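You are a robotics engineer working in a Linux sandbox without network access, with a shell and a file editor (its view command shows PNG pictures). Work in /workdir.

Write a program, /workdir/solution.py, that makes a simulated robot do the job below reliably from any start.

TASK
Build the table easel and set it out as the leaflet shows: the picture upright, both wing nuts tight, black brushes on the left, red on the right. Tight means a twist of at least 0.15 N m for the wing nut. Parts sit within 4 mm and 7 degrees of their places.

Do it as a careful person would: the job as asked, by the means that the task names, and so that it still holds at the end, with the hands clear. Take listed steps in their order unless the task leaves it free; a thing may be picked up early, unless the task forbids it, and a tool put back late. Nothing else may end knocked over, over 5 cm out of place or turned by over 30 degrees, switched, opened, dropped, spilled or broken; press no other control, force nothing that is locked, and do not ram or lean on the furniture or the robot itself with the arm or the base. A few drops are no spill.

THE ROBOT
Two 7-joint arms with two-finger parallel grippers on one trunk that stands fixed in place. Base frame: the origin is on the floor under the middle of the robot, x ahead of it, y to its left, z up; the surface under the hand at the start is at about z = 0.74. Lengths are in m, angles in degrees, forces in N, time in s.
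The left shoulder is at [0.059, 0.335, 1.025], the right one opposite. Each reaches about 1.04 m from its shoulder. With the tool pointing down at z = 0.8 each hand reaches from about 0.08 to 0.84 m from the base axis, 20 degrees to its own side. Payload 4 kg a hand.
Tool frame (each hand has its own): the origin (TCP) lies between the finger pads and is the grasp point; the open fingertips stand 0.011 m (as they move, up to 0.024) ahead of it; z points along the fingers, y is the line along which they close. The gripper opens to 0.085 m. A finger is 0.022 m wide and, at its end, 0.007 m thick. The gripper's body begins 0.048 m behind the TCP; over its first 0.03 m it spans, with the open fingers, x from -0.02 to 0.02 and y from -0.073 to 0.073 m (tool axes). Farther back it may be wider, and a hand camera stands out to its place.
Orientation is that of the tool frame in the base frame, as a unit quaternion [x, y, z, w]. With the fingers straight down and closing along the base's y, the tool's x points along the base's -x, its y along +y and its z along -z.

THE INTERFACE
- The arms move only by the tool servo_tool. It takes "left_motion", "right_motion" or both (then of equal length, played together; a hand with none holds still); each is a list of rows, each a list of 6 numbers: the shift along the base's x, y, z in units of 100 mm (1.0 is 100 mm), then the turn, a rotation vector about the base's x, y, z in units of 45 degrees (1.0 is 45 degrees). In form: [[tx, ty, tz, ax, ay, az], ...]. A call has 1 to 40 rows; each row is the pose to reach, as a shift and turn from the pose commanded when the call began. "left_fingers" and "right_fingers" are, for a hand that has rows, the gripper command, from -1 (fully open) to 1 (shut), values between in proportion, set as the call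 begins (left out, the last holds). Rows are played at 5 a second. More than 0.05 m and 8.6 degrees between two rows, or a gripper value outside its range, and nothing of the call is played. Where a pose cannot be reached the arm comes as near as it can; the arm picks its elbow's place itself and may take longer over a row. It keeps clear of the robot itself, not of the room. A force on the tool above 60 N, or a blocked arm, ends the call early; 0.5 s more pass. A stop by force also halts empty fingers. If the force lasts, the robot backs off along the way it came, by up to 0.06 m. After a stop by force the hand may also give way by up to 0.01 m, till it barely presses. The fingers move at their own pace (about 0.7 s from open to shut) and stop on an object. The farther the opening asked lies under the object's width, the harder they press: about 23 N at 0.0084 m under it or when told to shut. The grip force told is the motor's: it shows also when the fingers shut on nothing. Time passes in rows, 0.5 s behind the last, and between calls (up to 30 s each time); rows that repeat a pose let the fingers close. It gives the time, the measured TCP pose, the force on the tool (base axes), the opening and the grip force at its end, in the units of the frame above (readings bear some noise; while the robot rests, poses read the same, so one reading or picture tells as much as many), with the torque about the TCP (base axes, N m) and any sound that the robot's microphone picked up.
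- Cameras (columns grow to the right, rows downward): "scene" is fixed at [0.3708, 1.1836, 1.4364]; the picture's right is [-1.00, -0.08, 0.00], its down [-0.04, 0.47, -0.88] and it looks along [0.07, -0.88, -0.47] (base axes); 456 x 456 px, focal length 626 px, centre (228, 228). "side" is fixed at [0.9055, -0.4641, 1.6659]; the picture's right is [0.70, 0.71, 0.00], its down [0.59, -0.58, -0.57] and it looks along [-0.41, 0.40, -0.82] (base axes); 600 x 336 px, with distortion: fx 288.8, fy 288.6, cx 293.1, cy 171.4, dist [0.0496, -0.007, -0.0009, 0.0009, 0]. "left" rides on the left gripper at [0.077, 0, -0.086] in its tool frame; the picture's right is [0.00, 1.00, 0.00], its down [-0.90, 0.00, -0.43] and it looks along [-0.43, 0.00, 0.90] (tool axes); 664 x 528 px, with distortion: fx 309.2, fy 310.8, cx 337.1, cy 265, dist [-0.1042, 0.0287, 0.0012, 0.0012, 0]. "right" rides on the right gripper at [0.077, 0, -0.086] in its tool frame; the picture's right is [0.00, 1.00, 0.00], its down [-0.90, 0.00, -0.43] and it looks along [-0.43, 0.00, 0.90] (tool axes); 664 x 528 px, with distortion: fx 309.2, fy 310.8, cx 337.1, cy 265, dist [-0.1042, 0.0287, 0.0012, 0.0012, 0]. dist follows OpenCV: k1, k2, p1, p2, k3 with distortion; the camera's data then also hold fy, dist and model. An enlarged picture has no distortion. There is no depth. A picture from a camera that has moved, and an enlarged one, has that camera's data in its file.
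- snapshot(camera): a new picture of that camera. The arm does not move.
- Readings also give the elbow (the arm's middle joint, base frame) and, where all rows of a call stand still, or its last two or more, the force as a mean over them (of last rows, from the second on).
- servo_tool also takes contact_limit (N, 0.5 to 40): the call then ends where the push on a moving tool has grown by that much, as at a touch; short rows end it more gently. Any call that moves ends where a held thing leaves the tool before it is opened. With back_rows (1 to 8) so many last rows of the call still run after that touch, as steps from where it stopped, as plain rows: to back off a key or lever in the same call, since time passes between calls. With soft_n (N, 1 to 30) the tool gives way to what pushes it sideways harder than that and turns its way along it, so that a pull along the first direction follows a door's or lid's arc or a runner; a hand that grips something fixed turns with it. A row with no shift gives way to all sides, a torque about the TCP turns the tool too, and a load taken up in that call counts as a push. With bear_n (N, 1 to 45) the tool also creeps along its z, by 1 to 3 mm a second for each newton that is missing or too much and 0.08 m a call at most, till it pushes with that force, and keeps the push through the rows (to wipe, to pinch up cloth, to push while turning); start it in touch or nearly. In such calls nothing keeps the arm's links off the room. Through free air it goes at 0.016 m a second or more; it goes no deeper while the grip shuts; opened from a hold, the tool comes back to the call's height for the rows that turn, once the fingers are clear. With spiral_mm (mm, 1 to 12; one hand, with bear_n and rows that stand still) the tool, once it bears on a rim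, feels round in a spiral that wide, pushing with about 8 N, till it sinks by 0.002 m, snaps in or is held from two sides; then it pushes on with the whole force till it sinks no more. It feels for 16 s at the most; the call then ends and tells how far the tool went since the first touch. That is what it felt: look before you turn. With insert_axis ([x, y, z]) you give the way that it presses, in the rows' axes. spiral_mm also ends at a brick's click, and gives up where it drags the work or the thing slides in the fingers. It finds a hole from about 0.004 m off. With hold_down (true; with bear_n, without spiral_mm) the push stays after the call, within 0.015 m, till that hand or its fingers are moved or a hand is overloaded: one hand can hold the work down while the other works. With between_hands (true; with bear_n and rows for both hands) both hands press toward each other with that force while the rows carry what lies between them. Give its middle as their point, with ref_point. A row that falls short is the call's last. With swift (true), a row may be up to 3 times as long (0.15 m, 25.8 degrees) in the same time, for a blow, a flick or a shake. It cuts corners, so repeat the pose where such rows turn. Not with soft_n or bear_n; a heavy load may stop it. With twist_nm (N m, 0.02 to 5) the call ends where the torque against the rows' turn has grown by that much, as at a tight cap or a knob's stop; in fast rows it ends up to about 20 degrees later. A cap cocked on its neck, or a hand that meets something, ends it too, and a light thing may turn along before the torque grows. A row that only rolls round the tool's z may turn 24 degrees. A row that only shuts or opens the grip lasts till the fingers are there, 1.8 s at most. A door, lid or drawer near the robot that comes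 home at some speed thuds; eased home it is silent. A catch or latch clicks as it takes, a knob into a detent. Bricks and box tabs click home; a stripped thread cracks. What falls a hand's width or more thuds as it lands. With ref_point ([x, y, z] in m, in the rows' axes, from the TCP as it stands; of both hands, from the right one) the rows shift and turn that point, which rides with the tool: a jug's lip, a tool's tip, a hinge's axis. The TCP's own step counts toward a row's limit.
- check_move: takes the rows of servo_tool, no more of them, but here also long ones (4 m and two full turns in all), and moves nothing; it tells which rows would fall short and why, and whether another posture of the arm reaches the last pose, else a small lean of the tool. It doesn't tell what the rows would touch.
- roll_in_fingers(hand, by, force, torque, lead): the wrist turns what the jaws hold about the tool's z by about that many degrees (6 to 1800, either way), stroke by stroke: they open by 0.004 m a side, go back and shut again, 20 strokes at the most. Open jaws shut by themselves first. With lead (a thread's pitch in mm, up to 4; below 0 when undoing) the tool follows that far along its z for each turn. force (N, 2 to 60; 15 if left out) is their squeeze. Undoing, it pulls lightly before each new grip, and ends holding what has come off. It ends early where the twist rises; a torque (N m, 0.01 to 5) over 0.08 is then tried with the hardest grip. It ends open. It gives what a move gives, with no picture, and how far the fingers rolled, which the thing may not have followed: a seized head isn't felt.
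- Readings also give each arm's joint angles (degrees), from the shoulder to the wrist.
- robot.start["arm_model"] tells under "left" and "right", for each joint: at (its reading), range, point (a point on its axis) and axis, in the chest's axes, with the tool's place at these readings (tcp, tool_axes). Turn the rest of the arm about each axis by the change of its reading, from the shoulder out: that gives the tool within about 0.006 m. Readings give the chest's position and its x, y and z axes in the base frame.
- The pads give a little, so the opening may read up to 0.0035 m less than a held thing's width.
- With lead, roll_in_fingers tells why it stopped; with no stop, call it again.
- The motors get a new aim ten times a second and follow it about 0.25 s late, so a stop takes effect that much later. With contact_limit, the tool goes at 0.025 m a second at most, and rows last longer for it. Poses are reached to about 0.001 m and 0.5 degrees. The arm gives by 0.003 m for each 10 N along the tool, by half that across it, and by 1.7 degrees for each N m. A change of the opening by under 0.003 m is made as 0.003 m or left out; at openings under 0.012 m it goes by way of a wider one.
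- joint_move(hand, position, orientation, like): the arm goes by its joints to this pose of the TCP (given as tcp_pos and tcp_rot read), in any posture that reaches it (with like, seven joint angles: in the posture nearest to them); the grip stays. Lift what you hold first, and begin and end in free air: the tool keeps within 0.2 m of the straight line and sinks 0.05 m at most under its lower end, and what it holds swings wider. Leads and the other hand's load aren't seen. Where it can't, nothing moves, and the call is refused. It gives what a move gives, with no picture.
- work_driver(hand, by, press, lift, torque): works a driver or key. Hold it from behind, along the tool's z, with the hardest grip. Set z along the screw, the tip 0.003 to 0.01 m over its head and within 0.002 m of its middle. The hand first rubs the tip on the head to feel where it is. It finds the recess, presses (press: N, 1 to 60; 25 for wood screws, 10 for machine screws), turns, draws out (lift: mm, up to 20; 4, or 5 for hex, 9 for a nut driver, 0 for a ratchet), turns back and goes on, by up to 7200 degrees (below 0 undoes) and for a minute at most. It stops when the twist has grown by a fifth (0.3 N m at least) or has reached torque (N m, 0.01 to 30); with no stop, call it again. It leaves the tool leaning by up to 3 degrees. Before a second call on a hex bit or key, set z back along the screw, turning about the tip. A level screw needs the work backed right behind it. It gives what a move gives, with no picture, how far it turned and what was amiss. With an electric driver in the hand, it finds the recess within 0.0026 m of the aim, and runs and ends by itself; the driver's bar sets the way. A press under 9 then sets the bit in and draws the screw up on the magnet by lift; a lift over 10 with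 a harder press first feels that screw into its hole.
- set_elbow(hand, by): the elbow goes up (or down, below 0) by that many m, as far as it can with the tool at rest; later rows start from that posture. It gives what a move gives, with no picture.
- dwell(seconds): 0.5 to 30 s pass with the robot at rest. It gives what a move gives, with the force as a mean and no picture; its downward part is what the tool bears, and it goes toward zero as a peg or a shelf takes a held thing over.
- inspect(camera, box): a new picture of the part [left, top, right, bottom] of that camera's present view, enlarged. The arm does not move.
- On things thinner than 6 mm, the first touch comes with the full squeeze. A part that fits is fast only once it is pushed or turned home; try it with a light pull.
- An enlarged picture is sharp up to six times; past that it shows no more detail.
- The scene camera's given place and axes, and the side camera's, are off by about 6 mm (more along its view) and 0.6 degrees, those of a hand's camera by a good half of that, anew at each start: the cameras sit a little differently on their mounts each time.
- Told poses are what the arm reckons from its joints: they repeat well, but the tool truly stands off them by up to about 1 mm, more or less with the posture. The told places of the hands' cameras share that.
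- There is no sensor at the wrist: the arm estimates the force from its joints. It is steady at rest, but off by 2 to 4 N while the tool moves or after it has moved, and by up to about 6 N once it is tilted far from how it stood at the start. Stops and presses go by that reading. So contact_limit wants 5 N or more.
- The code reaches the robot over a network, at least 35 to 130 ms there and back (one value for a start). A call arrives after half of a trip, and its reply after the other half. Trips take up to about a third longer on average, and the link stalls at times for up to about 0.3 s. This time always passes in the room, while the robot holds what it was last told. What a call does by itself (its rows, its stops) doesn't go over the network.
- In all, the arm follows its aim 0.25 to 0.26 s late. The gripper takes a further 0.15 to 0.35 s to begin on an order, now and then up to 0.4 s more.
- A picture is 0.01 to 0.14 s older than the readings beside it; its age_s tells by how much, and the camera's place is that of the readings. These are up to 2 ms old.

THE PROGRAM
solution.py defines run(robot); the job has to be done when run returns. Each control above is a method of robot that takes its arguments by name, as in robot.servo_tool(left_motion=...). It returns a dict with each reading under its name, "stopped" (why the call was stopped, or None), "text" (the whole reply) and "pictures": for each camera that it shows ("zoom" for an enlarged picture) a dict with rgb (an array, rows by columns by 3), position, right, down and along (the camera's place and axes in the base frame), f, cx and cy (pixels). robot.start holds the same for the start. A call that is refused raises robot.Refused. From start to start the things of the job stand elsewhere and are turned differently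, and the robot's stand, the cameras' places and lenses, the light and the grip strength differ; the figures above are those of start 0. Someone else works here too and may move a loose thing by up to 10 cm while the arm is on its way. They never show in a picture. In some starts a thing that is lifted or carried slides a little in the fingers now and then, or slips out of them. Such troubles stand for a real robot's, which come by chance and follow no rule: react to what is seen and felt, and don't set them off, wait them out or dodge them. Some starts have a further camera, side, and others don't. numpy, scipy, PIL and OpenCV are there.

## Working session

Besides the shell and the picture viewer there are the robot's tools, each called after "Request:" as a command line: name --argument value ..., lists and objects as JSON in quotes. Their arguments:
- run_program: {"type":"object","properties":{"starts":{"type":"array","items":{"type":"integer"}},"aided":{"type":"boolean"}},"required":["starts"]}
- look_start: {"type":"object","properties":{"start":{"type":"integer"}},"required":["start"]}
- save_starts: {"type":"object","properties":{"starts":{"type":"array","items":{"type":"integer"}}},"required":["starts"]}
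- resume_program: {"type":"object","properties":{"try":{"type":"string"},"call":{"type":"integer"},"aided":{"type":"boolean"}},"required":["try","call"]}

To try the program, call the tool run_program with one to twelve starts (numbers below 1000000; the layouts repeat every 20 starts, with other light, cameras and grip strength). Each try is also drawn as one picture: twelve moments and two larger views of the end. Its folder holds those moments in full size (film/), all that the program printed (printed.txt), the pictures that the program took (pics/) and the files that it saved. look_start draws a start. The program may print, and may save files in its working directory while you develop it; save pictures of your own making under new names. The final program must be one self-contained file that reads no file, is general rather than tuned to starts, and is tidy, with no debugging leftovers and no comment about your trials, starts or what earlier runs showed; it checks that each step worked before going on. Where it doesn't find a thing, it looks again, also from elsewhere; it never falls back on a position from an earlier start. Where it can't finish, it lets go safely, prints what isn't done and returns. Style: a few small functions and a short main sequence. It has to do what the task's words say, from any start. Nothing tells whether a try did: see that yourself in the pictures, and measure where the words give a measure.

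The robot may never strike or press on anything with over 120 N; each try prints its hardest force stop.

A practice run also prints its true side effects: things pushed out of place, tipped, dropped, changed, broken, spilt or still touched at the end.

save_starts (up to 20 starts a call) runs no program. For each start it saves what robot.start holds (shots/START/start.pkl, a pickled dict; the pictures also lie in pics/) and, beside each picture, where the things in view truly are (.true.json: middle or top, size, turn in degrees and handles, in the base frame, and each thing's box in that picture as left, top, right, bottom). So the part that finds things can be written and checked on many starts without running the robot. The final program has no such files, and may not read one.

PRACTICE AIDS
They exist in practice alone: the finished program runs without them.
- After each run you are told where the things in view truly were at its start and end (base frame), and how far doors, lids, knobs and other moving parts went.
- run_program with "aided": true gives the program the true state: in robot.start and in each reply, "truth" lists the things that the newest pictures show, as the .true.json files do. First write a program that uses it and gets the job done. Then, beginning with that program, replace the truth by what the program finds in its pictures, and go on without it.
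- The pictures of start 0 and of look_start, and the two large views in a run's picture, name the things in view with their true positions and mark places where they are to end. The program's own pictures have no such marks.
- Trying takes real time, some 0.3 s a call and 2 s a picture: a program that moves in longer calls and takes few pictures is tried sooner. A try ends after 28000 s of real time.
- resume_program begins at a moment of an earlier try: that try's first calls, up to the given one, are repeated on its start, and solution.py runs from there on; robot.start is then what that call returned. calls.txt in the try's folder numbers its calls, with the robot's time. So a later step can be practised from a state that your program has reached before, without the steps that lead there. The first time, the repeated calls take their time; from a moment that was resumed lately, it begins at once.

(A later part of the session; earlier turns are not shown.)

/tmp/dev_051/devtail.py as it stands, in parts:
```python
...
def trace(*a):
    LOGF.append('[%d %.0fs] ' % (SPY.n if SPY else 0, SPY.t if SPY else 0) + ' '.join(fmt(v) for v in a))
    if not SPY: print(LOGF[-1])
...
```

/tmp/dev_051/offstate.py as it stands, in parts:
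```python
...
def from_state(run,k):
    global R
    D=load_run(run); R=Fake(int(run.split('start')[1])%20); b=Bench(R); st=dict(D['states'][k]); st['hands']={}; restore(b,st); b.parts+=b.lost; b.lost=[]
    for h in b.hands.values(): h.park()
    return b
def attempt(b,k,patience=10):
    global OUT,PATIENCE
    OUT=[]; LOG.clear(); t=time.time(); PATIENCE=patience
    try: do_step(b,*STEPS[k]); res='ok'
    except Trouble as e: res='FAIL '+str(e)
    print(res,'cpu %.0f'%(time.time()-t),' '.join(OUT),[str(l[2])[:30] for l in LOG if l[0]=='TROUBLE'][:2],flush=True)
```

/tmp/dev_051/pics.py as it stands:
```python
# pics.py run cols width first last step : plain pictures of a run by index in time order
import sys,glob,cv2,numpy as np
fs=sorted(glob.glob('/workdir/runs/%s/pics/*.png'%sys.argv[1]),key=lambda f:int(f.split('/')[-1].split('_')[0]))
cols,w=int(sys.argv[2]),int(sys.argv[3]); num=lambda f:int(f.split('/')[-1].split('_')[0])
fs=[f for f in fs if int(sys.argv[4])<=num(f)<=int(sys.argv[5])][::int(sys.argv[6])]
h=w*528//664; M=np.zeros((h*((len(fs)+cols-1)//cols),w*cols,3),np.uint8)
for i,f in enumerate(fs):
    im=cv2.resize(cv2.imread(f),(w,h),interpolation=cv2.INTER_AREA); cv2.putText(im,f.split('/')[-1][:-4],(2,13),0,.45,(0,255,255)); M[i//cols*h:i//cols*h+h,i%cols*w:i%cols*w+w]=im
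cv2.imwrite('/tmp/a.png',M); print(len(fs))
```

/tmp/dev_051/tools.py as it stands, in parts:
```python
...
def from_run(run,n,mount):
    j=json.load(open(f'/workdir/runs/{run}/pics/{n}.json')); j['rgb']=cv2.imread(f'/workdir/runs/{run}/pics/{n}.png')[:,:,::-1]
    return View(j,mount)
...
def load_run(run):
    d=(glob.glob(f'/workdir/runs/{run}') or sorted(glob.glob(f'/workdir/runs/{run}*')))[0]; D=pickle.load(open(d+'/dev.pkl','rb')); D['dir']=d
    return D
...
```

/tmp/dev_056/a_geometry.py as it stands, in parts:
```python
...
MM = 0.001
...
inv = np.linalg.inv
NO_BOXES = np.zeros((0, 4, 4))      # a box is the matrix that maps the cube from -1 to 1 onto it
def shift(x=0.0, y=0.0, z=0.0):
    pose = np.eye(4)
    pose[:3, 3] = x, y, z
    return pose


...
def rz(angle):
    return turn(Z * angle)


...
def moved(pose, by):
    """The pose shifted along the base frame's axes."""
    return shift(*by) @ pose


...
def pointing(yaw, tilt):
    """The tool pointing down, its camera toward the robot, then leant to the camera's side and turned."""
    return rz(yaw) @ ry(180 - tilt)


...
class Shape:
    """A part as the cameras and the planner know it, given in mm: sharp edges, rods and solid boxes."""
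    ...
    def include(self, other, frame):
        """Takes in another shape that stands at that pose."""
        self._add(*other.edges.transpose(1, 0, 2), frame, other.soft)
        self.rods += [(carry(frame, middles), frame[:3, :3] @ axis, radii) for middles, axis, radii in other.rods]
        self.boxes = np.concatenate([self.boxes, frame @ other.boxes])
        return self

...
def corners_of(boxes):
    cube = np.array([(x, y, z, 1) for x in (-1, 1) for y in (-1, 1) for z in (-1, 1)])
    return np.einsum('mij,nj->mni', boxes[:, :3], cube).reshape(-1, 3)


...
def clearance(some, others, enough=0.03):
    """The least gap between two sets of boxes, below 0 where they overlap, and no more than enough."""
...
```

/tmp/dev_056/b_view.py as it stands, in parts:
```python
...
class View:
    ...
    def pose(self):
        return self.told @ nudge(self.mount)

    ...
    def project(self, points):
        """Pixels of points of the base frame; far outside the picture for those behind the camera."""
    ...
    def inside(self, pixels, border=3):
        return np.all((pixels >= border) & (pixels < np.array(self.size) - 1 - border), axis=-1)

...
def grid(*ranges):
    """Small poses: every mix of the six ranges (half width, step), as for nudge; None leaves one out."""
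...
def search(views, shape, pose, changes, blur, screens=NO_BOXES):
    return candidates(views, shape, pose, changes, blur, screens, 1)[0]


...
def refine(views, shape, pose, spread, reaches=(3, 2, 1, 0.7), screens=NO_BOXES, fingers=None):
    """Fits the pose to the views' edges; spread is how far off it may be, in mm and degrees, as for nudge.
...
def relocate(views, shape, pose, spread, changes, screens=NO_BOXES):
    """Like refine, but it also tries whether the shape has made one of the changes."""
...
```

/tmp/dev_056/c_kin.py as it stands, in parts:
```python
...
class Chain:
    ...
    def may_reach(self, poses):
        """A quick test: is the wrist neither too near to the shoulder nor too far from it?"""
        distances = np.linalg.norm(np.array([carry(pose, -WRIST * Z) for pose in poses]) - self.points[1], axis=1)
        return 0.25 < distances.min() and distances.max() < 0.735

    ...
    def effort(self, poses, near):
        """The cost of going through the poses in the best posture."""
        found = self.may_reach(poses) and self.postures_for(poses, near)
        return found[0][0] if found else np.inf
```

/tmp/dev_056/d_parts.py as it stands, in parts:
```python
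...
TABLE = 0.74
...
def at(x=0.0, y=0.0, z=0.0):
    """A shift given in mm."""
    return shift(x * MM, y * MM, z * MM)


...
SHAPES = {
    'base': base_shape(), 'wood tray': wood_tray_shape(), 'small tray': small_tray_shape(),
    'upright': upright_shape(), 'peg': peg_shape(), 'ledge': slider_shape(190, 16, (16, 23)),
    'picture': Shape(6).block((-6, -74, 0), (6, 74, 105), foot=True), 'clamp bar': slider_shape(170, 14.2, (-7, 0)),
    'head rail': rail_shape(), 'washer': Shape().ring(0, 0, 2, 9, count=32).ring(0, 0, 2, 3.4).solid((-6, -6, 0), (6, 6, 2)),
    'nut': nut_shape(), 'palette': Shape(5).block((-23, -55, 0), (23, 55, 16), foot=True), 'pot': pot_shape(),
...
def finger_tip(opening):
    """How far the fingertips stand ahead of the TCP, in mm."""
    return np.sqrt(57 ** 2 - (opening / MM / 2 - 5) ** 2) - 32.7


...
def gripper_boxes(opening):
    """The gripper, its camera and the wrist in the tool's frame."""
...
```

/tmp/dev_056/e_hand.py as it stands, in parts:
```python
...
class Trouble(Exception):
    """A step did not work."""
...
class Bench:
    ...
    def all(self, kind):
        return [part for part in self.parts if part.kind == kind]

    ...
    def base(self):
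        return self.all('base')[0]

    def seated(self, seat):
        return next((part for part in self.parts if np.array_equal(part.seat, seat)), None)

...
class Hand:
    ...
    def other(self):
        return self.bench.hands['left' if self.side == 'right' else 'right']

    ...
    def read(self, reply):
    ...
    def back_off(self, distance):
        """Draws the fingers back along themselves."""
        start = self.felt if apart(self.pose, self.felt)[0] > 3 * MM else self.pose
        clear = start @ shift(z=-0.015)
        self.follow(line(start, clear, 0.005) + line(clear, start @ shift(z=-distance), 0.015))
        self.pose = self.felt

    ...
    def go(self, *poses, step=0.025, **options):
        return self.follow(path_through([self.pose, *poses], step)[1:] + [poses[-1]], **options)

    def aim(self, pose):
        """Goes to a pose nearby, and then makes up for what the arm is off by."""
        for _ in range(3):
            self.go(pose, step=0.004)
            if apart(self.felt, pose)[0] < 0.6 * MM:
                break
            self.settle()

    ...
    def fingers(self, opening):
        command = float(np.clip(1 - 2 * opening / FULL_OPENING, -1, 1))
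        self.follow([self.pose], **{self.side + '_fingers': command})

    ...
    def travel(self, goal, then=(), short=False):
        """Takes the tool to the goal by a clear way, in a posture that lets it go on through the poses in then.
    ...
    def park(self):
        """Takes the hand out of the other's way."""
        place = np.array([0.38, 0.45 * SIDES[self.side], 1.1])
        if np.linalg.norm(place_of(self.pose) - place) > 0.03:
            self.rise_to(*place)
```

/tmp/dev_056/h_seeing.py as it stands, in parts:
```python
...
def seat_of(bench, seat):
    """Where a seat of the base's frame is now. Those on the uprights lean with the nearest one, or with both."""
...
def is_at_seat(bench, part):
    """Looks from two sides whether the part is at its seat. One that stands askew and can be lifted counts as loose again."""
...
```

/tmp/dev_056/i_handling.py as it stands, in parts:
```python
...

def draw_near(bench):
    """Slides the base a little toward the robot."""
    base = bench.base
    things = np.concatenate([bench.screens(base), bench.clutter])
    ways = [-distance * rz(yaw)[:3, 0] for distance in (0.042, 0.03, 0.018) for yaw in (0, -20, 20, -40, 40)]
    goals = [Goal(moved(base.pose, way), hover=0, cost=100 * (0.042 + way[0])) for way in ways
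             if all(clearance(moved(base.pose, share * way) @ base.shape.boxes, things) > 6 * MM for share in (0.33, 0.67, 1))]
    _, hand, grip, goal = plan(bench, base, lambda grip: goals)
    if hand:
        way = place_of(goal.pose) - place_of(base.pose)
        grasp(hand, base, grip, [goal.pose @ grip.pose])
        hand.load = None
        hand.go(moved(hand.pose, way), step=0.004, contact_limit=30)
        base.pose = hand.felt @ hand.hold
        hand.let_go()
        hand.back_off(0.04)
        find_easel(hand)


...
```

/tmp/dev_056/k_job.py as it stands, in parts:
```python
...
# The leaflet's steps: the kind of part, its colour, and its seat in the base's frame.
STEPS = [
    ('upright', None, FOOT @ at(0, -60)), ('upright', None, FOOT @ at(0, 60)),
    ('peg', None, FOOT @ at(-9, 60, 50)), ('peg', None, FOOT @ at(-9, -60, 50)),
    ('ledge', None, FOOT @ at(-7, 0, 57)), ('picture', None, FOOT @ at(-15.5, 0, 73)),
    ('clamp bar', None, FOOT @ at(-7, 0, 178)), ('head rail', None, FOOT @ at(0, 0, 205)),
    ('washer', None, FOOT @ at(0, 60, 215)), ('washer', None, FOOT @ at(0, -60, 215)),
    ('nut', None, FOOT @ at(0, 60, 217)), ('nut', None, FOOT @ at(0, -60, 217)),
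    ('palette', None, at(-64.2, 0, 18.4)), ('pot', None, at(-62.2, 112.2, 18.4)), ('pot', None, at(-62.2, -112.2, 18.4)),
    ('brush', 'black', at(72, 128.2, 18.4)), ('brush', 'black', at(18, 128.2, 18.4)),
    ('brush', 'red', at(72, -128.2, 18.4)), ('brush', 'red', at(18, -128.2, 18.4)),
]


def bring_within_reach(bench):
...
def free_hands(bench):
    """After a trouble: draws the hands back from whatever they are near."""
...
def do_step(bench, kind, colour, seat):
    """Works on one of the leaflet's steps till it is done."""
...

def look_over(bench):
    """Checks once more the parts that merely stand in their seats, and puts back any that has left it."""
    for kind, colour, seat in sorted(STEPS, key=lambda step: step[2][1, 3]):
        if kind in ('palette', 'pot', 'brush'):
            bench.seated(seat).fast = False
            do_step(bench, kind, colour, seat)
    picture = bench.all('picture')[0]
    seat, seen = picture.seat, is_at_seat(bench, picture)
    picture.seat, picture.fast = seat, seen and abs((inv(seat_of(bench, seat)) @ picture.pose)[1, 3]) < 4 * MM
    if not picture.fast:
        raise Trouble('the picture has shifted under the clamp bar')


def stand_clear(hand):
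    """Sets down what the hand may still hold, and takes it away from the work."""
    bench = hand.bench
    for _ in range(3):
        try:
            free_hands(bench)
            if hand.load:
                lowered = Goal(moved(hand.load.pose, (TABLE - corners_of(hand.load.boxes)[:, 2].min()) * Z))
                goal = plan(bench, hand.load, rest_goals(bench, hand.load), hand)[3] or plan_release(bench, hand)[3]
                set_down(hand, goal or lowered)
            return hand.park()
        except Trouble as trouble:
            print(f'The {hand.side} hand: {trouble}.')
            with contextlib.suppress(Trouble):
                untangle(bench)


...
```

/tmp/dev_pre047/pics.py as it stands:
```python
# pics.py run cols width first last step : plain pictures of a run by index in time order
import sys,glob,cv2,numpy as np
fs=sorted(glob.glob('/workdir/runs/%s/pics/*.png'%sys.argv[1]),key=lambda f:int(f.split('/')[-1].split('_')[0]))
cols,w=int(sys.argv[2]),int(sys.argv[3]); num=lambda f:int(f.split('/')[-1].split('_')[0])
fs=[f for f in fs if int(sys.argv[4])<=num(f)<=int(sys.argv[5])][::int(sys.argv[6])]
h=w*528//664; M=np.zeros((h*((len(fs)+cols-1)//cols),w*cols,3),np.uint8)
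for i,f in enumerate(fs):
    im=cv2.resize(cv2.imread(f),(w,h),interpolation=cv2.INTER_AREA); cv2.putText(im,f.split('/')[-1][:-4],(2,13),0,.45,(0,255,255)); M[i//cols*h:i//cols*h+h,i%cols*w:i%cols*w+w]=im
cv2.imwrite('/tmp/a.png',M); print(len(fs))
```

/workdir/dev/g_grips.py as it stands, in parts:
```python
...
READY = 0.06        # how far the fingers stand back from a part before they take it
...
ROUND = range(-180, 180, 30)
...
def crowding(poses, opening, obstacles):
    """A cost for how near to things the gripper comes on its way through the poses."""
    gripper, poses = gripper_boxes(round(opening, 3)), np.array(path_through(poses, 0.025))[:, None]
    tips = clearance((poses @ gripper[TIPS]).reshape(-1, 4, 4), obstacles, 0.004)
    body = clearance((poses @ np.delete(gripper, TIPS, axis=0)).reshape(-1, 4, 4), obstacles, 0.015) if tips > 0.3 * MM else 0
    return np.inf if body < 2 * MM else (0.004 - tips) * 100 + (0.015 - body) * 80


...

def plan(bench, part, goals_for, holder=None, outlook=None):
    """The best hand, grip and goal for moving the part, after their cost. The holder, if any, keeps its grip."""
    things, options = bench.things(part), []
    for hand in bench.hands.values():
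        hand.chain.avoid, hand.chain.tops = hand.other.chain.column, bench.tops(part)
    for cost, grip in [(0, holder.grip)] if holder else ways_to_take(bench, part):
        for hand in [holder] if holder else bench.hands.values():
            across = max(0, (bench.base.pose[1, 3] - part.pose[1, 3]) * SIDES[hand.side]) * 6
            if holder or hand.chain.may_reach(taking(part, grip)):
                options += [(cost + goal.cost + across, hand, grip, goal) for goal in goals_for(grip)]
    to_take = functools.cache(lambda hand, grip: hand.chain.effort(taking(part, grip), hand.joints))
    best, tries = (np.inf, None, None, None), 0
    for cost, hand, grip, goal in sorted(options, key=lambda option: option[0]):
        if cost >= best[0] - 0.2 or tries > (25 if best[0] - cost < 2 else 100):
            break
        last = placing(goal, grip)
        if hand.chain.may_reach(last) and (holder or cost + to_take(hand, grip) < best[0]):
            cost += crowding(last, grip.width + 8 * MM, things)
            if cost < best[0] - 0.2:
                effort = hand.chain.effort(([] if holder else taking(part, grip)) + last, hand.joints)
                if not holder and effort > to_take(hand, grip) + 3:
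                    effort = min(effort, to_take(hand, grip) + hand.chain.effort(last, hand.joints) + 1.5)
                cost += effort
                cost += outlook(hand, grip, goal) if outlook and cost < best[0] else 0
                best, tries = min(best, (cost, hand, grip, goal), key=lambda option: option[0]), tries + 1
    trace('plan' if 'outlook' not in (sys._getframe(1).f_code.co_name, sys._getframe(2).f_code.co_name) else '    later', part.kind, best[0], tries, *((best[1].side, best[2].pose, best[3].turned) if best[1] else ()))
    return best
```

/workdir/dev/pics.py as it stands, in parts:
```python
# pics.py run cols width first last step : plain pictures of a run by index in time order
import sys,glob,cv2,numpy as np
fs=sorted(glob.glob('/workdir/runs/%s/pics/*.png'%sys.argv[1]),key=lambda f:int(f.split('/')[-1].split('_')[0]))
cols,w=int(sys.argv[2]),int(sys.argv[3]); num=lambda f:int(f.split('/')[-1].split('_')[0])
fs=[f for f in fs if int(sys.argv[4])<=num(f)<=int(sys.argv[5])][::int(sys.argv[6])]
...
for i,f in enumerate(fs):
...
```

```bash
cd /workdir; python3 - <<'EOF'
import glob,json,re
fs=sorted(glob.glob('/workdir/runs/056_start177/pics/*.json'),key=lambda f:int(f.split('/')[-1].split('_')[0]))
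print(len(fs)); j=json.load(open(fs[150])); print({k:v for k,v in j.items()})
calls=[l.split() for l in open('/workdir/runs/056_start177/calls.txt')]
print([f.split('/')[-1][:-5] for f in fs[100:215]])
EOF
```

```text
322
{'position': [0.5317, -0.3247, 0.9112], 'right': [1.0, 0.0053, -0.0035], 'down': [0.0057, -0.9953, 0.0969], 'along': [-0.003, -0.097, -0.9953], 'f': 1492.6, 'cx': 355.4, 'cy': -120.1, 'age_s': 0.03}
['468_zoom', '470_zoom', '471_left', '474_left', '476_zoom', '477_zoom', '485_zoom', '491_zoom', '499_zoom', '506_right', '509_left', '511_zoom', '512_zoom', '520_zoom', '524_zoom', '530_zoom', '533_left', '535_zoom', '536_zoom', '544_zoom', '553_zoom', '560_zoom', '564_right', '567_left', '569_zoom', '570_zoom', '578_zoom', '583_zoom', '588_zoom', '590_zoom', '594_left', '597_zoom', '602_zoom', '604_zoom', '605_left', '609_left', '611_zoom', '612_zoom', '617_zoom', '619_zoom', '623_left', '632_zoom', '639_zoom', '642_zoom', '643_right', '646_right', '648_zoom', '649_zoom', '662_right', '665_zoom', '670_zoom', '673_zoom', '674_right', '677_right', '679_zoom', '680_zoom', '695_right', '698_zoom', '706_zoom', '708_zoom', '719_zoom', '726_zoom', '728_zoom', '729_right', '732_right', '734_zoom', '735_zoom', '758_left', '759_zoom', '761_zoom', '774_zoom', '788_zoom', '800_zoom', '812_zoom', '824_zoom', '837_zoom', '849_zoom', '861_zoom', '873_zoom', '887_zoom', '899_zoom', '911_zoom', '931_zoom', '934_zoom', '937_right', '940_zoom', '947_zoom', '951_zoom', '970_zoom', '973_zoom', '976_right', '979_zoom', '987_zoom', '990_zoom', '999_zoom', '1001_zoom', '1009_zoom', '1012_zoom', '1015_right', '1018_zoom', '1025_zoom', '1028_zoom', '1051_zoom', '1054_zoom', '1057_right', '1060_zoom', '1062_zoom', '1067_right', '1068_right', '1070_right', '1072_right', '1075_zoom',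 '1077_zoom', '1081_zoom', '1088_zoom']
```

```bash
cd /workdir; python3 dev/pics.py 056_start177 6 250 360 520 2
```

```text
20
```

View /tmp/a.png

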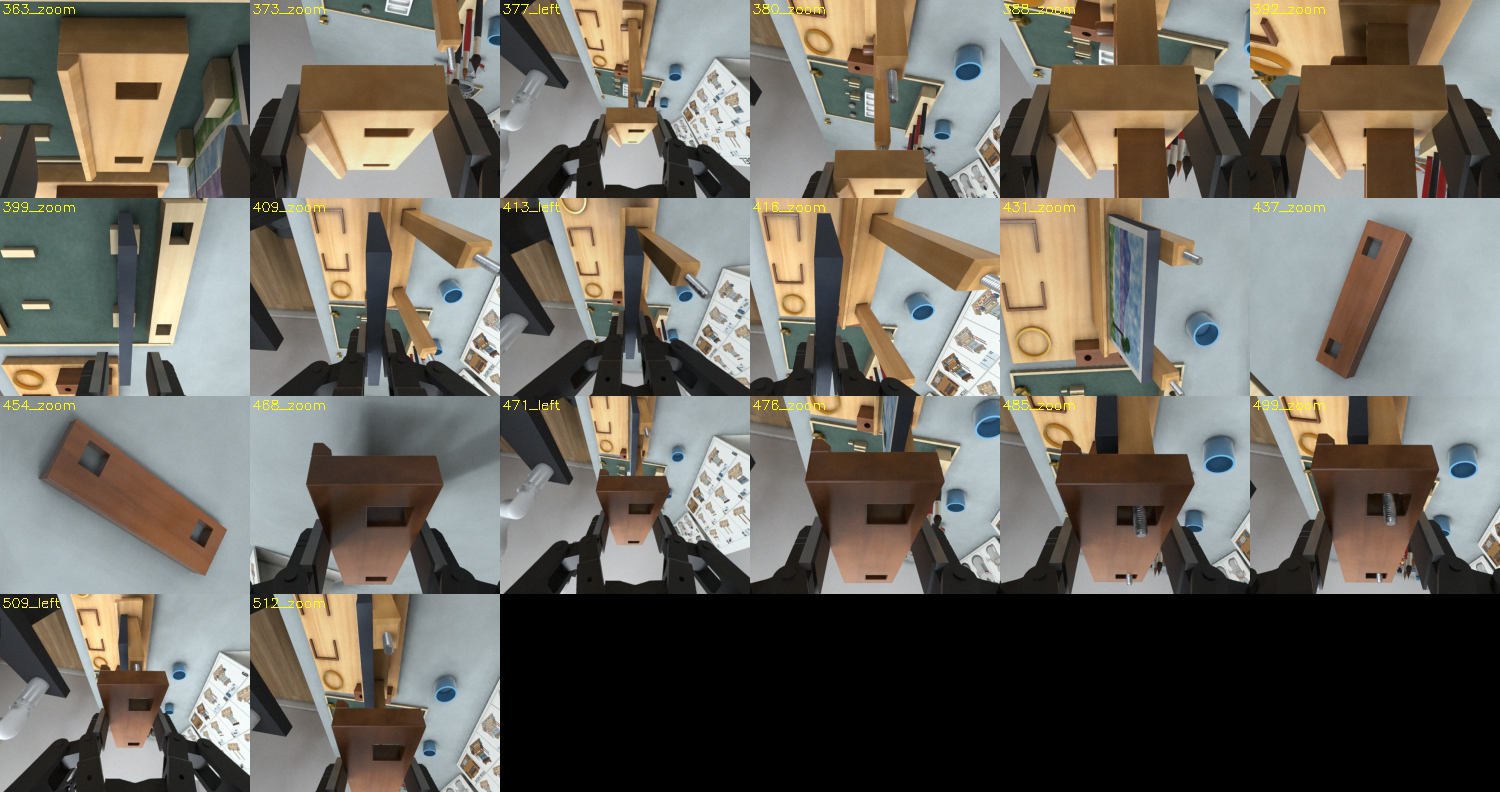

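```bash
cd /workdir; cat > /tmp/t177.py <<'EOF'
exec(open('/workdir/dev/tools.py').read())
RUN='056_start177'
names=[f.split('/')[-1][:-4] for f in sorted(glob.glob('/workdir/runs/%s/pics/*.png'%RUN),key=lambda f:int(f.split('/')[-1].split('_')[0]))]
B=shift(.540,.002,TABLE)@rz(2)
rack=Shape().include(SHAPES['base'],np.eye(4))
for k,c,s in STEPS[:5]:
    if k!='peg': rack.include(SHAPES[k],s)
seat=STEPS[5][2]
for n in names:
    i=int(n.split('_')[0])
    if i<425 or n.endswith(('scene','side')): continue
    v=from_run(RUN,n,np.zeros(6))
    px=v.project(corners_of(B@seat@SHAPES['picture'].boxes))
    if v.inside(px).sum()<6 or (i>700 and i%3): continue
    v.screens=NO_BOXES
    g,_=search([v],rack,B,grid((8,2),(8,2),(6,3),None,None,(1,1)),2)
    P,s=refine([v],rack,g,(4,4,4,.6,.6,.6),(3,2,1.5,1,.7),B@seat@SHAPES['picture'].boxes)
    if s<.5: continue
    q,s2=relocate([v],SHAPES['picture'],P@seat,np.array([.5,1.5,.3,.2,.3,.3]),grid(None,(10,1)),P@rack.boxes)
    print(n,'rack %.2f pic %.2f y %.1f'%(s,s2,(inv(P@seat)@q)[1,3]*1000),flush=True)
EOF
timeout 100 python3 /tmp/t177.py 2>&1 | tail -40; grep -n "^def pointing" -A5 dev/a_geometry.py; grep -n "def aim" -A12 dev/e_hand.py; grep -n "def back_off" -A10 dev/e_hand.py;  grep -n "def creep" -A16 dev/e_hand.py; sed -n 176,200p dev/d_parts.py; grep -n "^FOOT\|^ROUND\|^READY" dev/*.py; tail -22 dev/k_job.py
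```

```text
431_zoom rack 0.72 pic 0.99 y 0.1
434_zoom rack 0.80 pic 0.93 y 0.6
477_zoom rack 0.50 pic 0.74 y 0.3
506_right rack 0.64 pic 0.50 y 1.0
564_right rack 0.67 pic 0.59 y 4.9
1464_right rack 0.65 pic 0.78 y -3.6
1497_right rack 0.69 pic 0.95 y 4.3
1503_right rack 0.62 pic 0.54 y 2.7
1509_right rack 0.60 pic 0.42 y 1.9
1578_left rack 0.57 pic 0.53 y -2.1
1593_zoom rack 0.53 pic 0.62 y 1.4
95:def pointing(yaw, tilt):
96-    """The tool pointing down, its camera toward the robot, then leant to the camera's side and turned."""
97-    return rz(yaw) @ ry(180 - tilt)
98-
99-
100-def carry(pose, points):
223:    def aim(self, pose):
224-        """Goes to a pose nearby, and then makes up for what the arm is off by."""
225-        for _ in range(3):
226-            self.go(pose, step=0.004)
227-            if apart(self.felt, pose)[0] < 0.6 * MM:
228-                break
229-            self.settle()
230-
231-    def creep(self, pose, way, step, limit):
232-        """Goes along the way to the pose, unless it is held up twice on end by limit N. Gives the way that is left."""
233-        left, stalls = (place_of(pose) - place_of(self.felt)) @ way, 0
234-        for _ in range(12):
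235-            stop = self.go(moved(pose, -max(left - 1.5 * MM, 0) * way), pose, step=step, contact_limit=limit)
197:    def back_off(self, distance):
198-        """Draws the fingers back along themselves."""
199-        start = self.felt if apart(self.pose, self.felt)[0] > 3 * MM else self.pose
200-        clear = start @ shift(z=-0.015)
201-        self.follow(line(start, clear, 0.005) + line(clear, start @ shift(z=-distance), 0.015))
202-        self.pose = self.felt
203-
204-    def follow(self, poses, **options):
205-        """Plays one row for each pose. Gives the reason if it was stopped."""
206-        for first in range(0, len(poses), 40):
207-            some = poses[first:first + 40]
231:    def creep(self, pose, way, step, limit):
232-        """Goes along the way to the pose, unless it is held up twice on end by limit N. Gives the way that is left."""
233-        left, stalls = (place_of(pose) - place_of(self.felt)) @ way, 0
234-        for _ in range(12):
235-            stop = self.go(moved(pose, -max(left - 1.5 * MM, 0) * way), pose, step=step, contact_limit=limit)
236-            before, left = left, (place_of(pose) - place_of(self.felt)) @ way
237-            stalls = stalls + 1 if left > before - 1.2 * MM else 0
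238-            trace('  creep', left * 1000, stop and 'stop', self.force)
239-            if not stop or left < 1.2 * MM or stalls > 1:
240-                break
241-        return left
242-
243-    def fingers(self, opening):
244-        command = float(np.clip(1 - 2 * opening / FULL_OPENING, -1, 1))
245-        self.follow([self.pose], **{self.side + '_fingers': command})
246-
247-    def look(self, points=None):
           'upright': (0.28, 0.42), 'ledge': (0.28, 0.42), 'head rail': (0.28, 0.42)}
HUES = {'clamp bar': 0.2}       # the least match in colour, where it has to tell a part from the trays' wood


def finger_tip(opening):
    """How far the fingertips stand ahead of the TCP, in mm."""
    return np.sqrt(57 ** 2 - (opening / MM / 2 - 5) ** 2) - 32.7


@functools.lru_cache(maxsize=None)
def gripper_boxes(opening):
    """The gripper, its camera and the wrist in the tool's frame."""
    half, tip, shape = opening / MM / 2, finger_tip(opening), Shape()
    lean = np.degrees(np.arcsin((half - 5) / 57))
    for side in (rz(0), rz(180)):
        shape.solid((-11, half, tip - 38), (11, half + 7.3, tip), side)
        shape.solid((-8, half + 7, tip - 38), (8, half + 13.5, tip - 5), side)
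        shape.solid((-14, half + 3, tip - 58), (14, half + 31, tip - 39), side)
        shape.solid((-19.5, -6, -6), (19.5, 6, 62), side @ at(0, 12.7, -77) @ rx(-lean))
        shape.solid((-14, -7, -48), (14, 8, 0), side @ at(0, half + 26, tip - 49) @ rx(36 - 0.85 * lean))
    shape.solid((-20, -37, -92), (20, 37, -48)).solid((-55, -20, -128), (-20, 20, -78)).solid((63, -22, -122), (100, 22, -80))
    shape.solid((-38, -38, -150), (38, 38, -90)).solid((-45, -45, -345), (45, 45, -150))
    return shape.solid((45, -47, -185), (75, 47, -150)).boxes


dev/d_parts.py:9:FOOT = SOCKETS @ shift(z=-0.030)                # midway between the feet of the uprights
dev/d_parts.py:170:FOOTPRINTS = {'base': (200, 300), 'upright': (18, 226), 'peg': (14, 40), 'ledge': (48, 190), 'picture': (105, 148),
dev/g_grips.py:6:READY = 0.06        # how far the fingers stand back from a part before they take it
dev/g_grips.py:67:ROUND = range(-180, 180, 30)
                lowered = Goal(moved(hand.load.pose, (TABLE - corners_of(hand.load.boxes)[:, 2].min()) * Z))
                goal = plan(bench, hand.load, rest_goals(bench, hand.load), hand)[3] or plan_release(bench, hand)[3]
                set_down(hand, goal or lowered)
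            return hand.park()
        except Trouble as trouble:
            print(f'The {hand.side} hand: {trouble}.')
            with contextlib.suppress(Trouble):
                untangle(bench)


def run(robot):
    bench = Bench(robot)
    try:
        find_kit(bench)
        bring_within_reach(bench)
        for step in STEPS:
            do_step(bench, *step)
        look_over(bench)
    except Trouble as trouble:
        print(f'Stopped: {trouble}. Not done:', ', '.join(kind for kind, _, seat in STEPS if not is_done(bench, seat)))
    for hand in bench.hands.values():
        stand_clear(hand)
```

```bash
cd /workdir; python3 dev/pics.py 056_start178 7 220 640 800 1
```

```text
46
```

View /tmp/a.png

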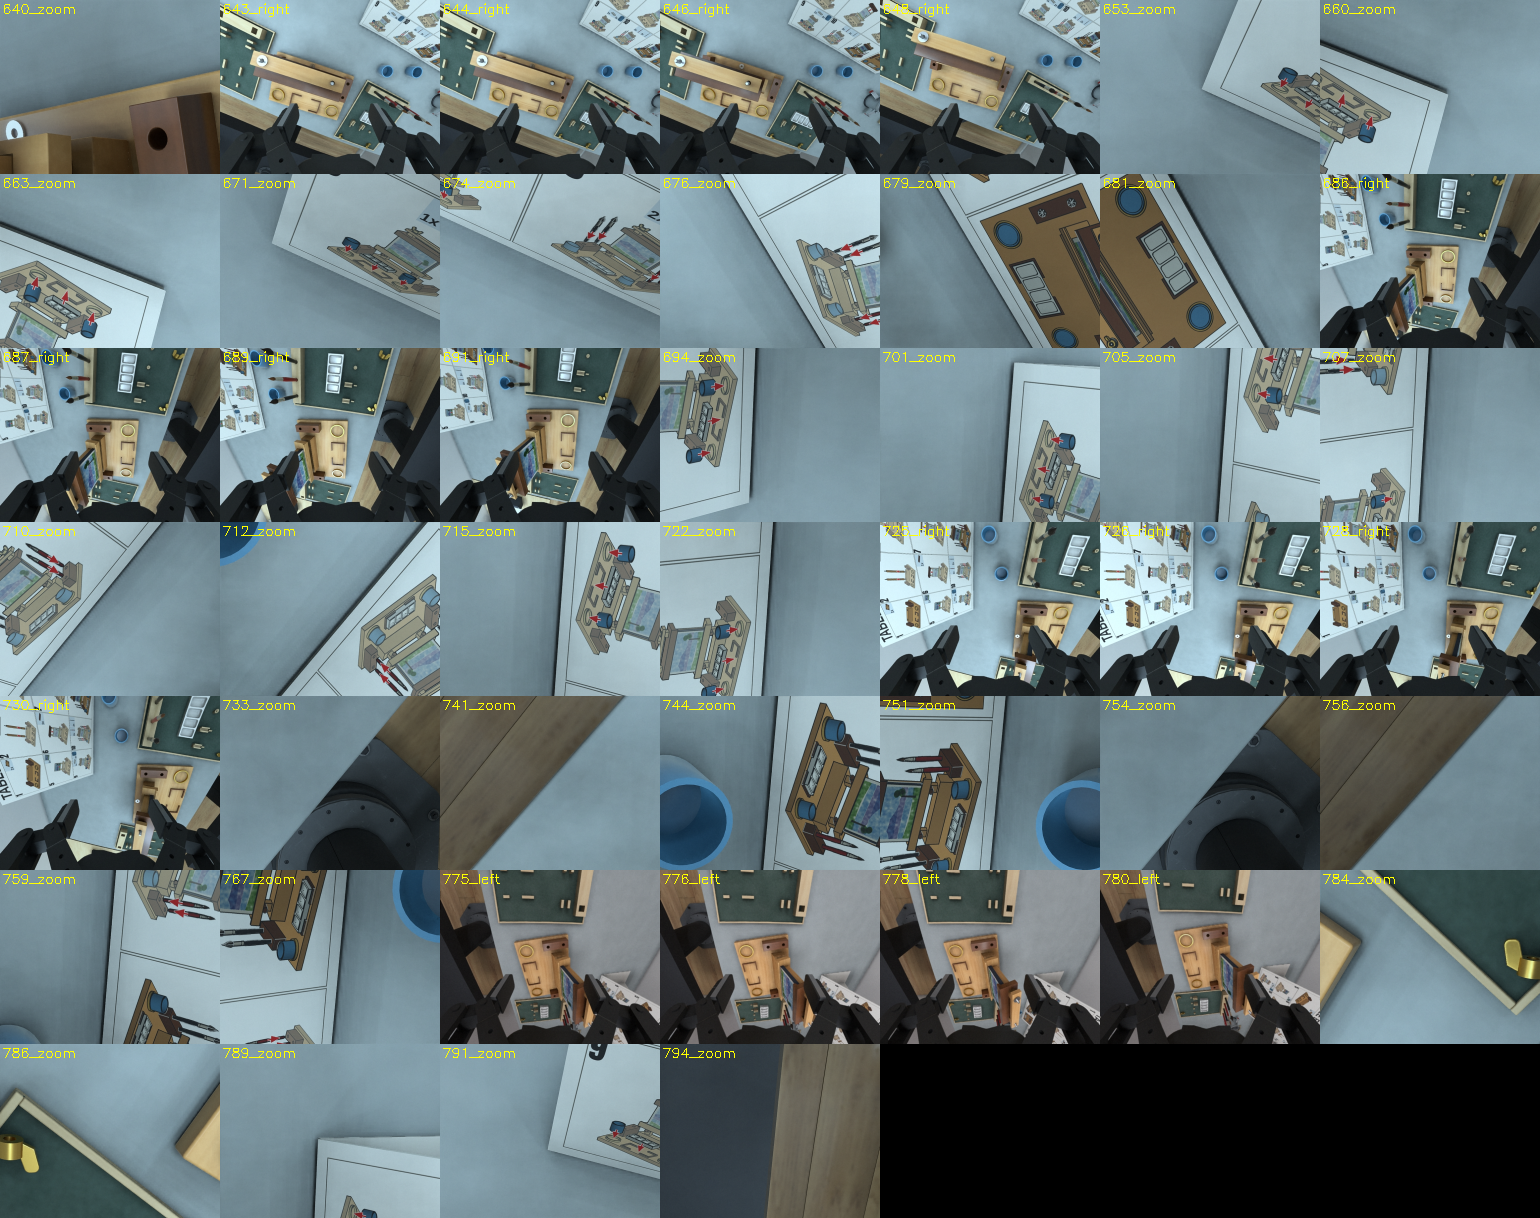

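```bash
cd /workdir; python3 - <<'EOF'
import sys; sys.path.insert(0,'dev')
p='/workdir/dev/g_grips.py'; s=open(p).read()
new='''def plan_nudge(bench, picture, by):
    """How the shut fingertips can slide the picture that far along the ledge: the hand, and the tool's poses from before it on."""
    things, way, options = bench.things(picture), picture.pose[:3, 1] * np.sign(by), []
    for height, yaw, tilt, roll in itertools.product((40, 65), ROUND, (35, 50, 65, 80), (0, 90, 180, 270)):
        touch = picture.pose @ at(-2, -74 * np.sign(by), height) @ pointing(yaw, tilt) @ rz(roll) @ at(z=-finger_tip(0))
        if touch[:3, 2] @ way > 0.4:
            while clearance(touch @ gripper_boxes(0), picture.boxes) <= 0:
                touch = moved(touch, -0.5 * MM * way)
            start = moved(touch, -6 * MM * way)
            poses = [start @ shift(z=-READY), start, moved(touch, abs(by) * way)]
            cost = crowding(poses, 0, things) + 4 * abs(touch[:3, 2] @ picture.pose[:3, 0])
            options += [(cost, hand, poses) for hand in bench.hands.values() if np.isfinite(cost) and hand.chain.may_reach(poses)]
    options = [(cost + hand.chain.effort(poses, hand.joints), hand, poses)
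               for cost, hand, poses in sorted(options, key=lambda option: option[0])[:30]]
    cost, hand, poses = min(options + [(np.inf, None, None)], key=lambda option: option[0])
    trace('plan', 'nudge', cost, len(options), *((hand.side, inv(picture.pose) @ poses[1]) if hand else ()))
    if not np.isfinite(cost):
        raise Trouble('no hand reaches the side of the picture')
    return hand, poses


def plan(bench, part'''
s=s.replace("def plan(bench, part",new,1); open(p,'w').write(s)

p='/workdir/dev/i_handling.py'; s=open(p).read()
new='''def nudge_picture(bench, picture, by):
    """Slides the picture that far along the ledge."""
    hand, poses = plan_nudge(bench, picture, by)
    hand.other.park()
    hand.fingers(0)
    hand.travel(poses[0], poses[1:])
    hand.go(poses[1], step=0.005, contact_limit=10)
    hand.aim(poses[1])
    hand.go(poses[2], step=0.002, contact_limit=10)
    hand.go(poses[1], step=0.004)
    hand.back_off(0.05)


def draw_near(bench'''
s=s.replace("def draw_near(bench",new,1); open(p,'w').write(s)

p='/workdir/dev/k_job.py'; s=open(p).read()
a=s.index("def look_over(bench)"); b=s.index("def stand_clear(hand)")
new='''def picture_offset(bench, picture):
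    """How far to the left of its seat the picture is seen to stand; None if it is not seen about there."""
    seat, picture.pose = picture.seat, seat_of(bench, picture.seat)
    seen, picture.seat = is_at_seat(bench, picture), seat
    trace('picture offset', seen, inv(seat_of(bench, seat)) @ picture.pose)
    return (inv(seat_of(bench, seat)) @ picture.pose)[1, 3] if seen else None


def centre_picture(bench):
    """Slides the picture back to the middle if it has shifted under the clamp bar. Tells whether it is in its place."""
    picture = bench.all('picture')[0]
    offset = picture_offset(bench, picture)
    for extra in (0, 0.7 * MM, 1.4 * MM):
        if offset is not None and abs(offset) > 2.6 * MM:
            with contextlib.suppress(Trouble):
                nudge_picture(bench, picture, -offset - extra * np.sign(offset))
            free_hands(bench)
            offset = picture_offset(bench, picture)
    return offset is not None and abs(offset) < 4 * MM


def look_over(bench):
    """Checks once more the parts that merely stand in their seats, and puts back any that has left it."""
    picture = bench.all('picture')[0]
    picture.fast = centre_picture(bench)
    for kind, colour, seat in sorted(STEPS, key=lambda step: step[2][1, 3]):
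        if kind in ('palette', 'pot', 'brush'):
            bench.seated(seat).fast = False
            do_step(bench, kind, colour, seat)
    if not picture.fast:
        raise Trouble('the picture has shifted under the clamp bar')


'''
s=s[:a]+new+s[b:]
s=s.replace('''        for step in STEPS:
            do_step(bench, *step)
        look_over(bench)''','''        for step in BUILDING:
            do_step(bench, *step)
        with contextlib.suppress(Trouble):
            centre_picture(bench)
        for step in SETTING_OUT:
            do_step(bench, *step)
        look_over(bench)''')
s=s.replace("STEPS = [\n","BUILDING = [\n").replace("    ('palette', None, at(-64.2","]\nSETTING_OUT = [\n    ('palette', None, at(-64.2")
s=s.replace("('brush', 'red', at(18, -128.2, 18.4)),\n]\n","('brush', 'red', at(18, -128.2, 18.4)),\n]\nSTEPS = BUILDING + SETTING_OUT\n")
open(p,'w').write(s)
EOF
cat > /tmp/nt.py <<'EOF'
import sys; RUNS=sys.argv[1:]; sys.argv=['x','lib']
exec(open('/workdir/dev/offstate.py').read())
for run in RUNS:
    D=load_run(run)
    def nseated(k): return sum(p['seat'] is not None if isinstance(p,dict) else p.seat is not None for p in D['states'][k]['parts'])
    for want in (12,19):
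        ks=[k for k in sorted(D['states']) if nseated(k)==want]
        if not ks: continue
        b=from_state(run,ks[-1]); p=b.all('picture')[0]; P=seat_of(b,p.seat)
        for off in (5,-5):
            p.pose=P@at(0,off); LOG.clear(); t=time.time()
            try: nudge_picture(b,p,-off*MM)
            except Trouble as e: print('  TROUBLE',e)
            print(run,ks[-1],want,off,'cpu %.0f'%(time.time()-t),[' '.join(fmt(v) for v in l) for l in LOG if l[0]=='plan'][:1],flush=True)
EOF
cat > /tmp/wt.py <<'EOF'
import sys; sys.argv=['x','lib']
exec(open('/workdir/dev/offstate.py').read())
run=glob.glob('/workdir/runs/04[0-3]_start138')+glob.glob('/workdir/runs/04[0-3]_start118'); print(run); run=run[0].split('/')[-1]
D=load_run(run)
def nseated(k): return sum(p['seat'] is not None if isinstance(p,dict) else p.seat is not None for p in D['states'][k]['parts'])
k=[k for k in sorted(D['states']) if nseated(k)==9][-1]
b=from_state(run,k); p=[w for w in b.all('washer') if w.seat is None][0]
p.pose=p.lay=b.base.pose@inv(shift(.529,-.04,TABLE)@rz(7))@shift(.615,-.017,.760); print(fmt(inv(b.base.pose)@p.pose),clearance(p.boxes,b.things(p)))
attempt(b,9,8)
for l in LOG:
    if l[0] in('plan','TROUBLE') and l[2]!=np.inf: print('   ',*[fmt(v) for v in l])
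EOF
(timeout 200 python3 /tmp/nt.py 043_start142 > /tmp/n1.txt 2>&1 & timeout 200 python3 /tmp/nt.py 043_start143 > /tmp/n2.txt 2>&1 & timeout 200 python3 /tmp/nt.py 043_start149 > /tmp/n3.txt 2>&1 & timeout 200 python3 /tmp/wt.py > /tmp/n4.txt 2>&1 & wait); tail -n 12 /tmp/n[1-4].txt | cut -c1-190; grep -n "def base_shape" -A22 dev/d_parts.py; grep -n "^SOCKETS" dev/d_parts.py; python3 dev/pics.py 056_start178 6 260 585 641 1
```

```text
==> /tmp/n1.txt <==
043_start142 1089 12 5 cpu 1 ['plan nudge 1.5 30 left <-2.0 105.9 55.5|97.5 -97.5 45.5>']
043_start142 1089 12 -5 cpu 2 ['plan nudge 2 30 right <-2.0 -105.9 55.5|-97.5 -97.5 -45.5>']
  TROUBLE no hand reaches the side of the picture
043_start142 1361 19 5 cpu 0 ['plan nudge inf 0']
  TROUBLE no hand reaches the side of the picture
043_start142 1361 19 -5 cpu 0 ['plan nudge inf 0']

==> /tmp/n2.txt <==
043_start143 1100 12 5 cpu 2 ['plan nudge 1 30 left <-2.0 105.9 55.5|97.5 -97.5 45.5>']
043_start143 1100 12 -5 cpu 2 ['plan nudge 0.951 30 right <-2.0 -105.9 55.5|-97.5 -97.5 -45.5>']
  TROUBLE no hand reaches the side of the picture
043_start143 1356 19 5 cpu 0 ['plan nudge inf 0']
  TROUBLE no hand reaches the side of the picture
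043_start143 1356 19 -5 cpu 0 ['plan nudge inf 0']

==> /tmp/n3.txt <==
043_start149 1076 12 5 cpu 2 ['plan nudge 1.48 30 left <-2.0 105.9 55.5|97.5 -97.5 45.5>']
043_start149 1076 12 -5 cpu 2 ['plan nudge 1.16 30 right <-2.0 -105.9 55.5|-97.5 97.5 45.5>']
  TROUBLE no hand reaches the side of the picture
043_start149 1414 19 5 cpu 0 ['plan nudge inf 0']
  TROUBLE no hand reaches the side of the picture
043_start149 1414 19 -5 cpu 0 ['plan nudge inf 0']

==> /tmp/n4.txt <==
[]
Traceback (most recent call last):
  File "/tmp/wt.py", line 3, in <module>
    run=glob.glob('/workdir/runs/04[0-3]_start138')+glob.glob('/workdir/runs/04[0-3]_start118'); print(run); run=run[0].split('/')[-1]
                                                                                                                 ~~~^^^
IndexError: list index out of range
21:def base_shape():
22-    shape = Shape(8).block((-100, -150, 0), (100, 150, 18.4)).block((-21, -85, -40), (21, 85, 0), SOCKETS)
23-    for side in (-1, 1):
24-        shape.square(0, 60 * side, 0, 18.6, SOCKETS)
25-        shape.block((0, 128.2 * side - 14, 18), (90, 128.2 * side + 14, 53.6))
26-        shape.ring(18, 128.2 * side, 53.6, 5.4, count=12).ring(72, 128.2 * side, 53.6, 5.4, count=12)
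27-        shape.ring(-62.2, 112.2 * side, 27.8, 22.7).ring(-62.2, 112.2 * side, 27.8, 26)
28-        for yaw in range(0, 360, 45):
29-            shape.solid((23.5, -9, 18), (24.5, 9, 27.5), at(-62.2, 112.2 * side) @ rz(yaw))
30-        for low, high in (((24, 20), (28, 56)), ((-28, 20), (-24, 56)), ((-28, 56), (28, 60))):
31-            shape.block((*low, 18.4), (*high, 24), at(-64.2) @ rz(90 - 90 * side), foot=True)
32-    return shape
33-
34-
35-def tray_shape(front, holder_x, holder_size):
36-    shape = Shape(10).solid((front, -115, 0), (front + 300, 115, 6))
37-    for inset in (0, 5):
38-        x0, x1, y = front + inset, front + 300 - inset, 115 - inset
39-        shape.outline([(x0, -y, 9.6), (x1, -y, 9.6), (x1, y, 9.6), (x0, y, 9.6)])
40-    for x in (front, front + 295):
41-        shape.solid((x, -115, 0), (x + 5, 115, 10))
42-    for y in (-115, 110):
43-        shape.solid((front, y, 0), (front + 300, y + 5, 10))
8:SOCKETS = shift(0.0572, 0, 0.055) @ ry(11)      # the top of the leaning block, in the base's frame
12
```

View /tmp/a.png

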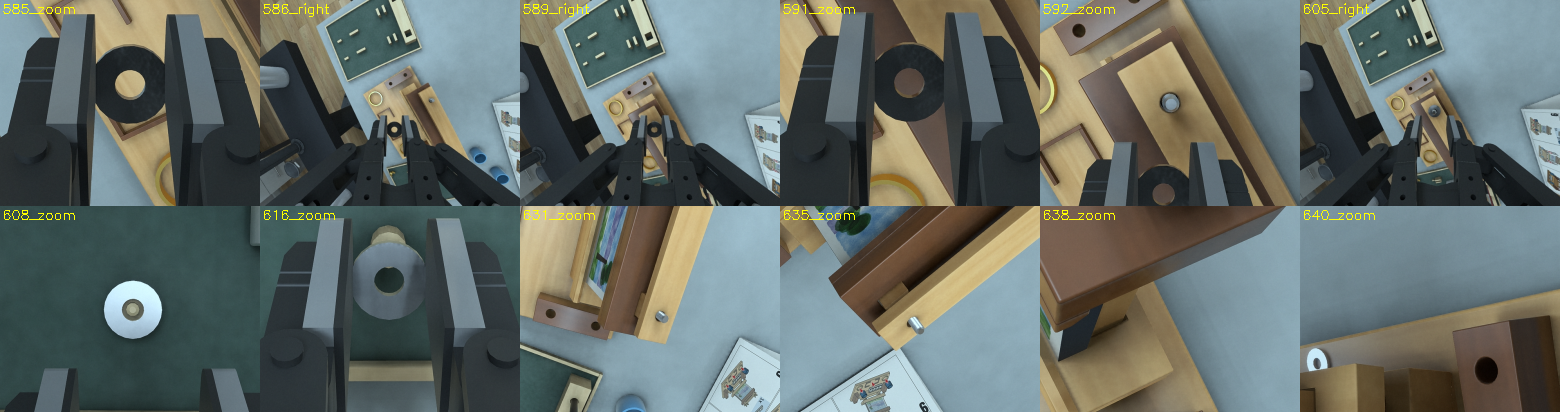

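```bash
cd /workdir; sed -i "s#^run=glob.*#run=RUN#; s#^import sys; sys.argv#import sys; RUN=sys.argv[1]; sys.argv#" /tmp/wt.py; for r in 142 143 149 146; do timeout 150 python3 /tmp/wt.py 043_start$r > /tmp/w$r.txt 2>&1 & done; wait; tail -n 8 /tmp/w14?.txt | cut -c1-190; grep -n "def dev_run" -A28 dev/devtail.py; python3 - <<'EOF'
exec(open('/workdir/dev/tools.py').read())
for r,k in (('043_start142',1089),('043_start143',1100),('043_start149',1076)):
    print(r,[l for l in open(f'/workdir/runs/{r}/calls.txt') if l.split()[0]==str(k)], [l[:80] for l in open(f'/workdir/runs/{r}/log.txt') if l.startswith(f'[{k} ') and 'checkpoint' in l])
EOF
```

```text
==> /tmp/w142.txt <==
<88.2 12.3 20.0|0.0 -0.0 -7.0> 0.0016000000000000215
FAIL the washer is not where it was cpu 20 PUSH PUSH PUSH PUSH ['the washer is not where it was', 'the washer is not where it was']
    TROUBLE washer the washer is not where it was
    TROUBLE washer the washer is not where it was
    TROUBLE washer the washer is not where it was
    TROUBLE washer the washer is not where it was

==> /tmp/w143.txt <==
<88.2 12.3 20.0|-0.0 0.0 -7.0> 0.0016000000000000875
FAIL the washer is not where it was cpu 21 PUSH PUSH PUSH PUSH ['the washer is not where it was', 'the washer is not where it was']
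    TROUBLE washer the washer is not where it was
    TROUBLE washer the washer is not where it was
    TROUBLE washer the washer is not where it was
    TROUBLE washer the washer is not where it was

==> /tmp/w146.txt <==
<88.2 12.3 20.0|0.0 0.0 -7.0> 0.0016000000000000736
FAIL the washer is not where it was cpu 21 PUSH PUSH PUSH PUSH ['the washer is not where it was', 'the washer is not where it was']
    TROUBLE washer the washer is not where it was
    TROUBLE washer the washer is not where it was
    TROUBLE washer the washer is not where it was
    TROUBLE washer the washer is not where it was

==> /tmp/w149.txt <==
<88.2 12.3 20.0|-0.0 -0.0 -7.0> 0.001600000000000091
FAIL the washer is not where it was cpu 21 PUSH PUSH PUSH PUSH ['the washer is not where it was', 'the washer is not where it was']
    TROUBLE washer the washer is not where it was
    TROUBLE washer the washer is not where it was
    TROUBLE washer the washer is not where it was
    TROUBLE washer the washer is not where it was
65:def dev_run(robot, body, resume=None):
66-    global SPY
67-    SPY = Spy(robot)
68-    if resume:
69-        old = pickle.load(open('/workdir/runs/%s/dev.pkl' % resume[0], 'rb'))
70-        SPY.start = {**old['start'], **{k: v for k, v in robot.start.items() if k != 'pictures'}}
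71-        SPY.start['pictures'] = old['start']['pictures']; SPY.start['arm_model'] = old['start']['arm_model']; SPY.n = resume[1]
72-        STATES.update({k: v for k, v in old['states'].items() if k <= resume[1]})
73-    t0 = time.time()
74-    try:
75-        bench = Bench(SPY)
76-        if resume: restore(bench, old['states'][resume[-1]]); STATES[resume[1]] = old['states'][resume[-1]]
77-        body(bench)
78-    except Exception:
79-        import traceback; e = traceback.format_exc(); trace('EXC', ' < '.join(re.findall(r'line (\d+, in \w+)', e)[::-1][:6]), e.strip().split('\n')[-1]); print(LOGF[-1][-300:])
80-    trace('real', time.time() - t0, 'cpu', time.process_time()); print(LOGF[-1])
81-    open('log.txt', 'w').write('\n'.join(LOGF) + '\n')
82-    pickle.dump(dict(start=SPY.start, states=STATES, looks=LOOKS, stiff=STIFF), open('dev.pkl', 'wb'))
043_start142 ['1089 1703.4 s servo_tool\n'] ['[1089 1703s] === checkpoint hover palette\n']
043_start143 ['1100 1883.1 s servo_tool\n'] ['[1100 1883s] === checkpoint hover palette\n']
043_start149 ['1076 1844.7 s servo_tool\n'] ['[1076 1845s] === checkpoint hover palette\n']
```

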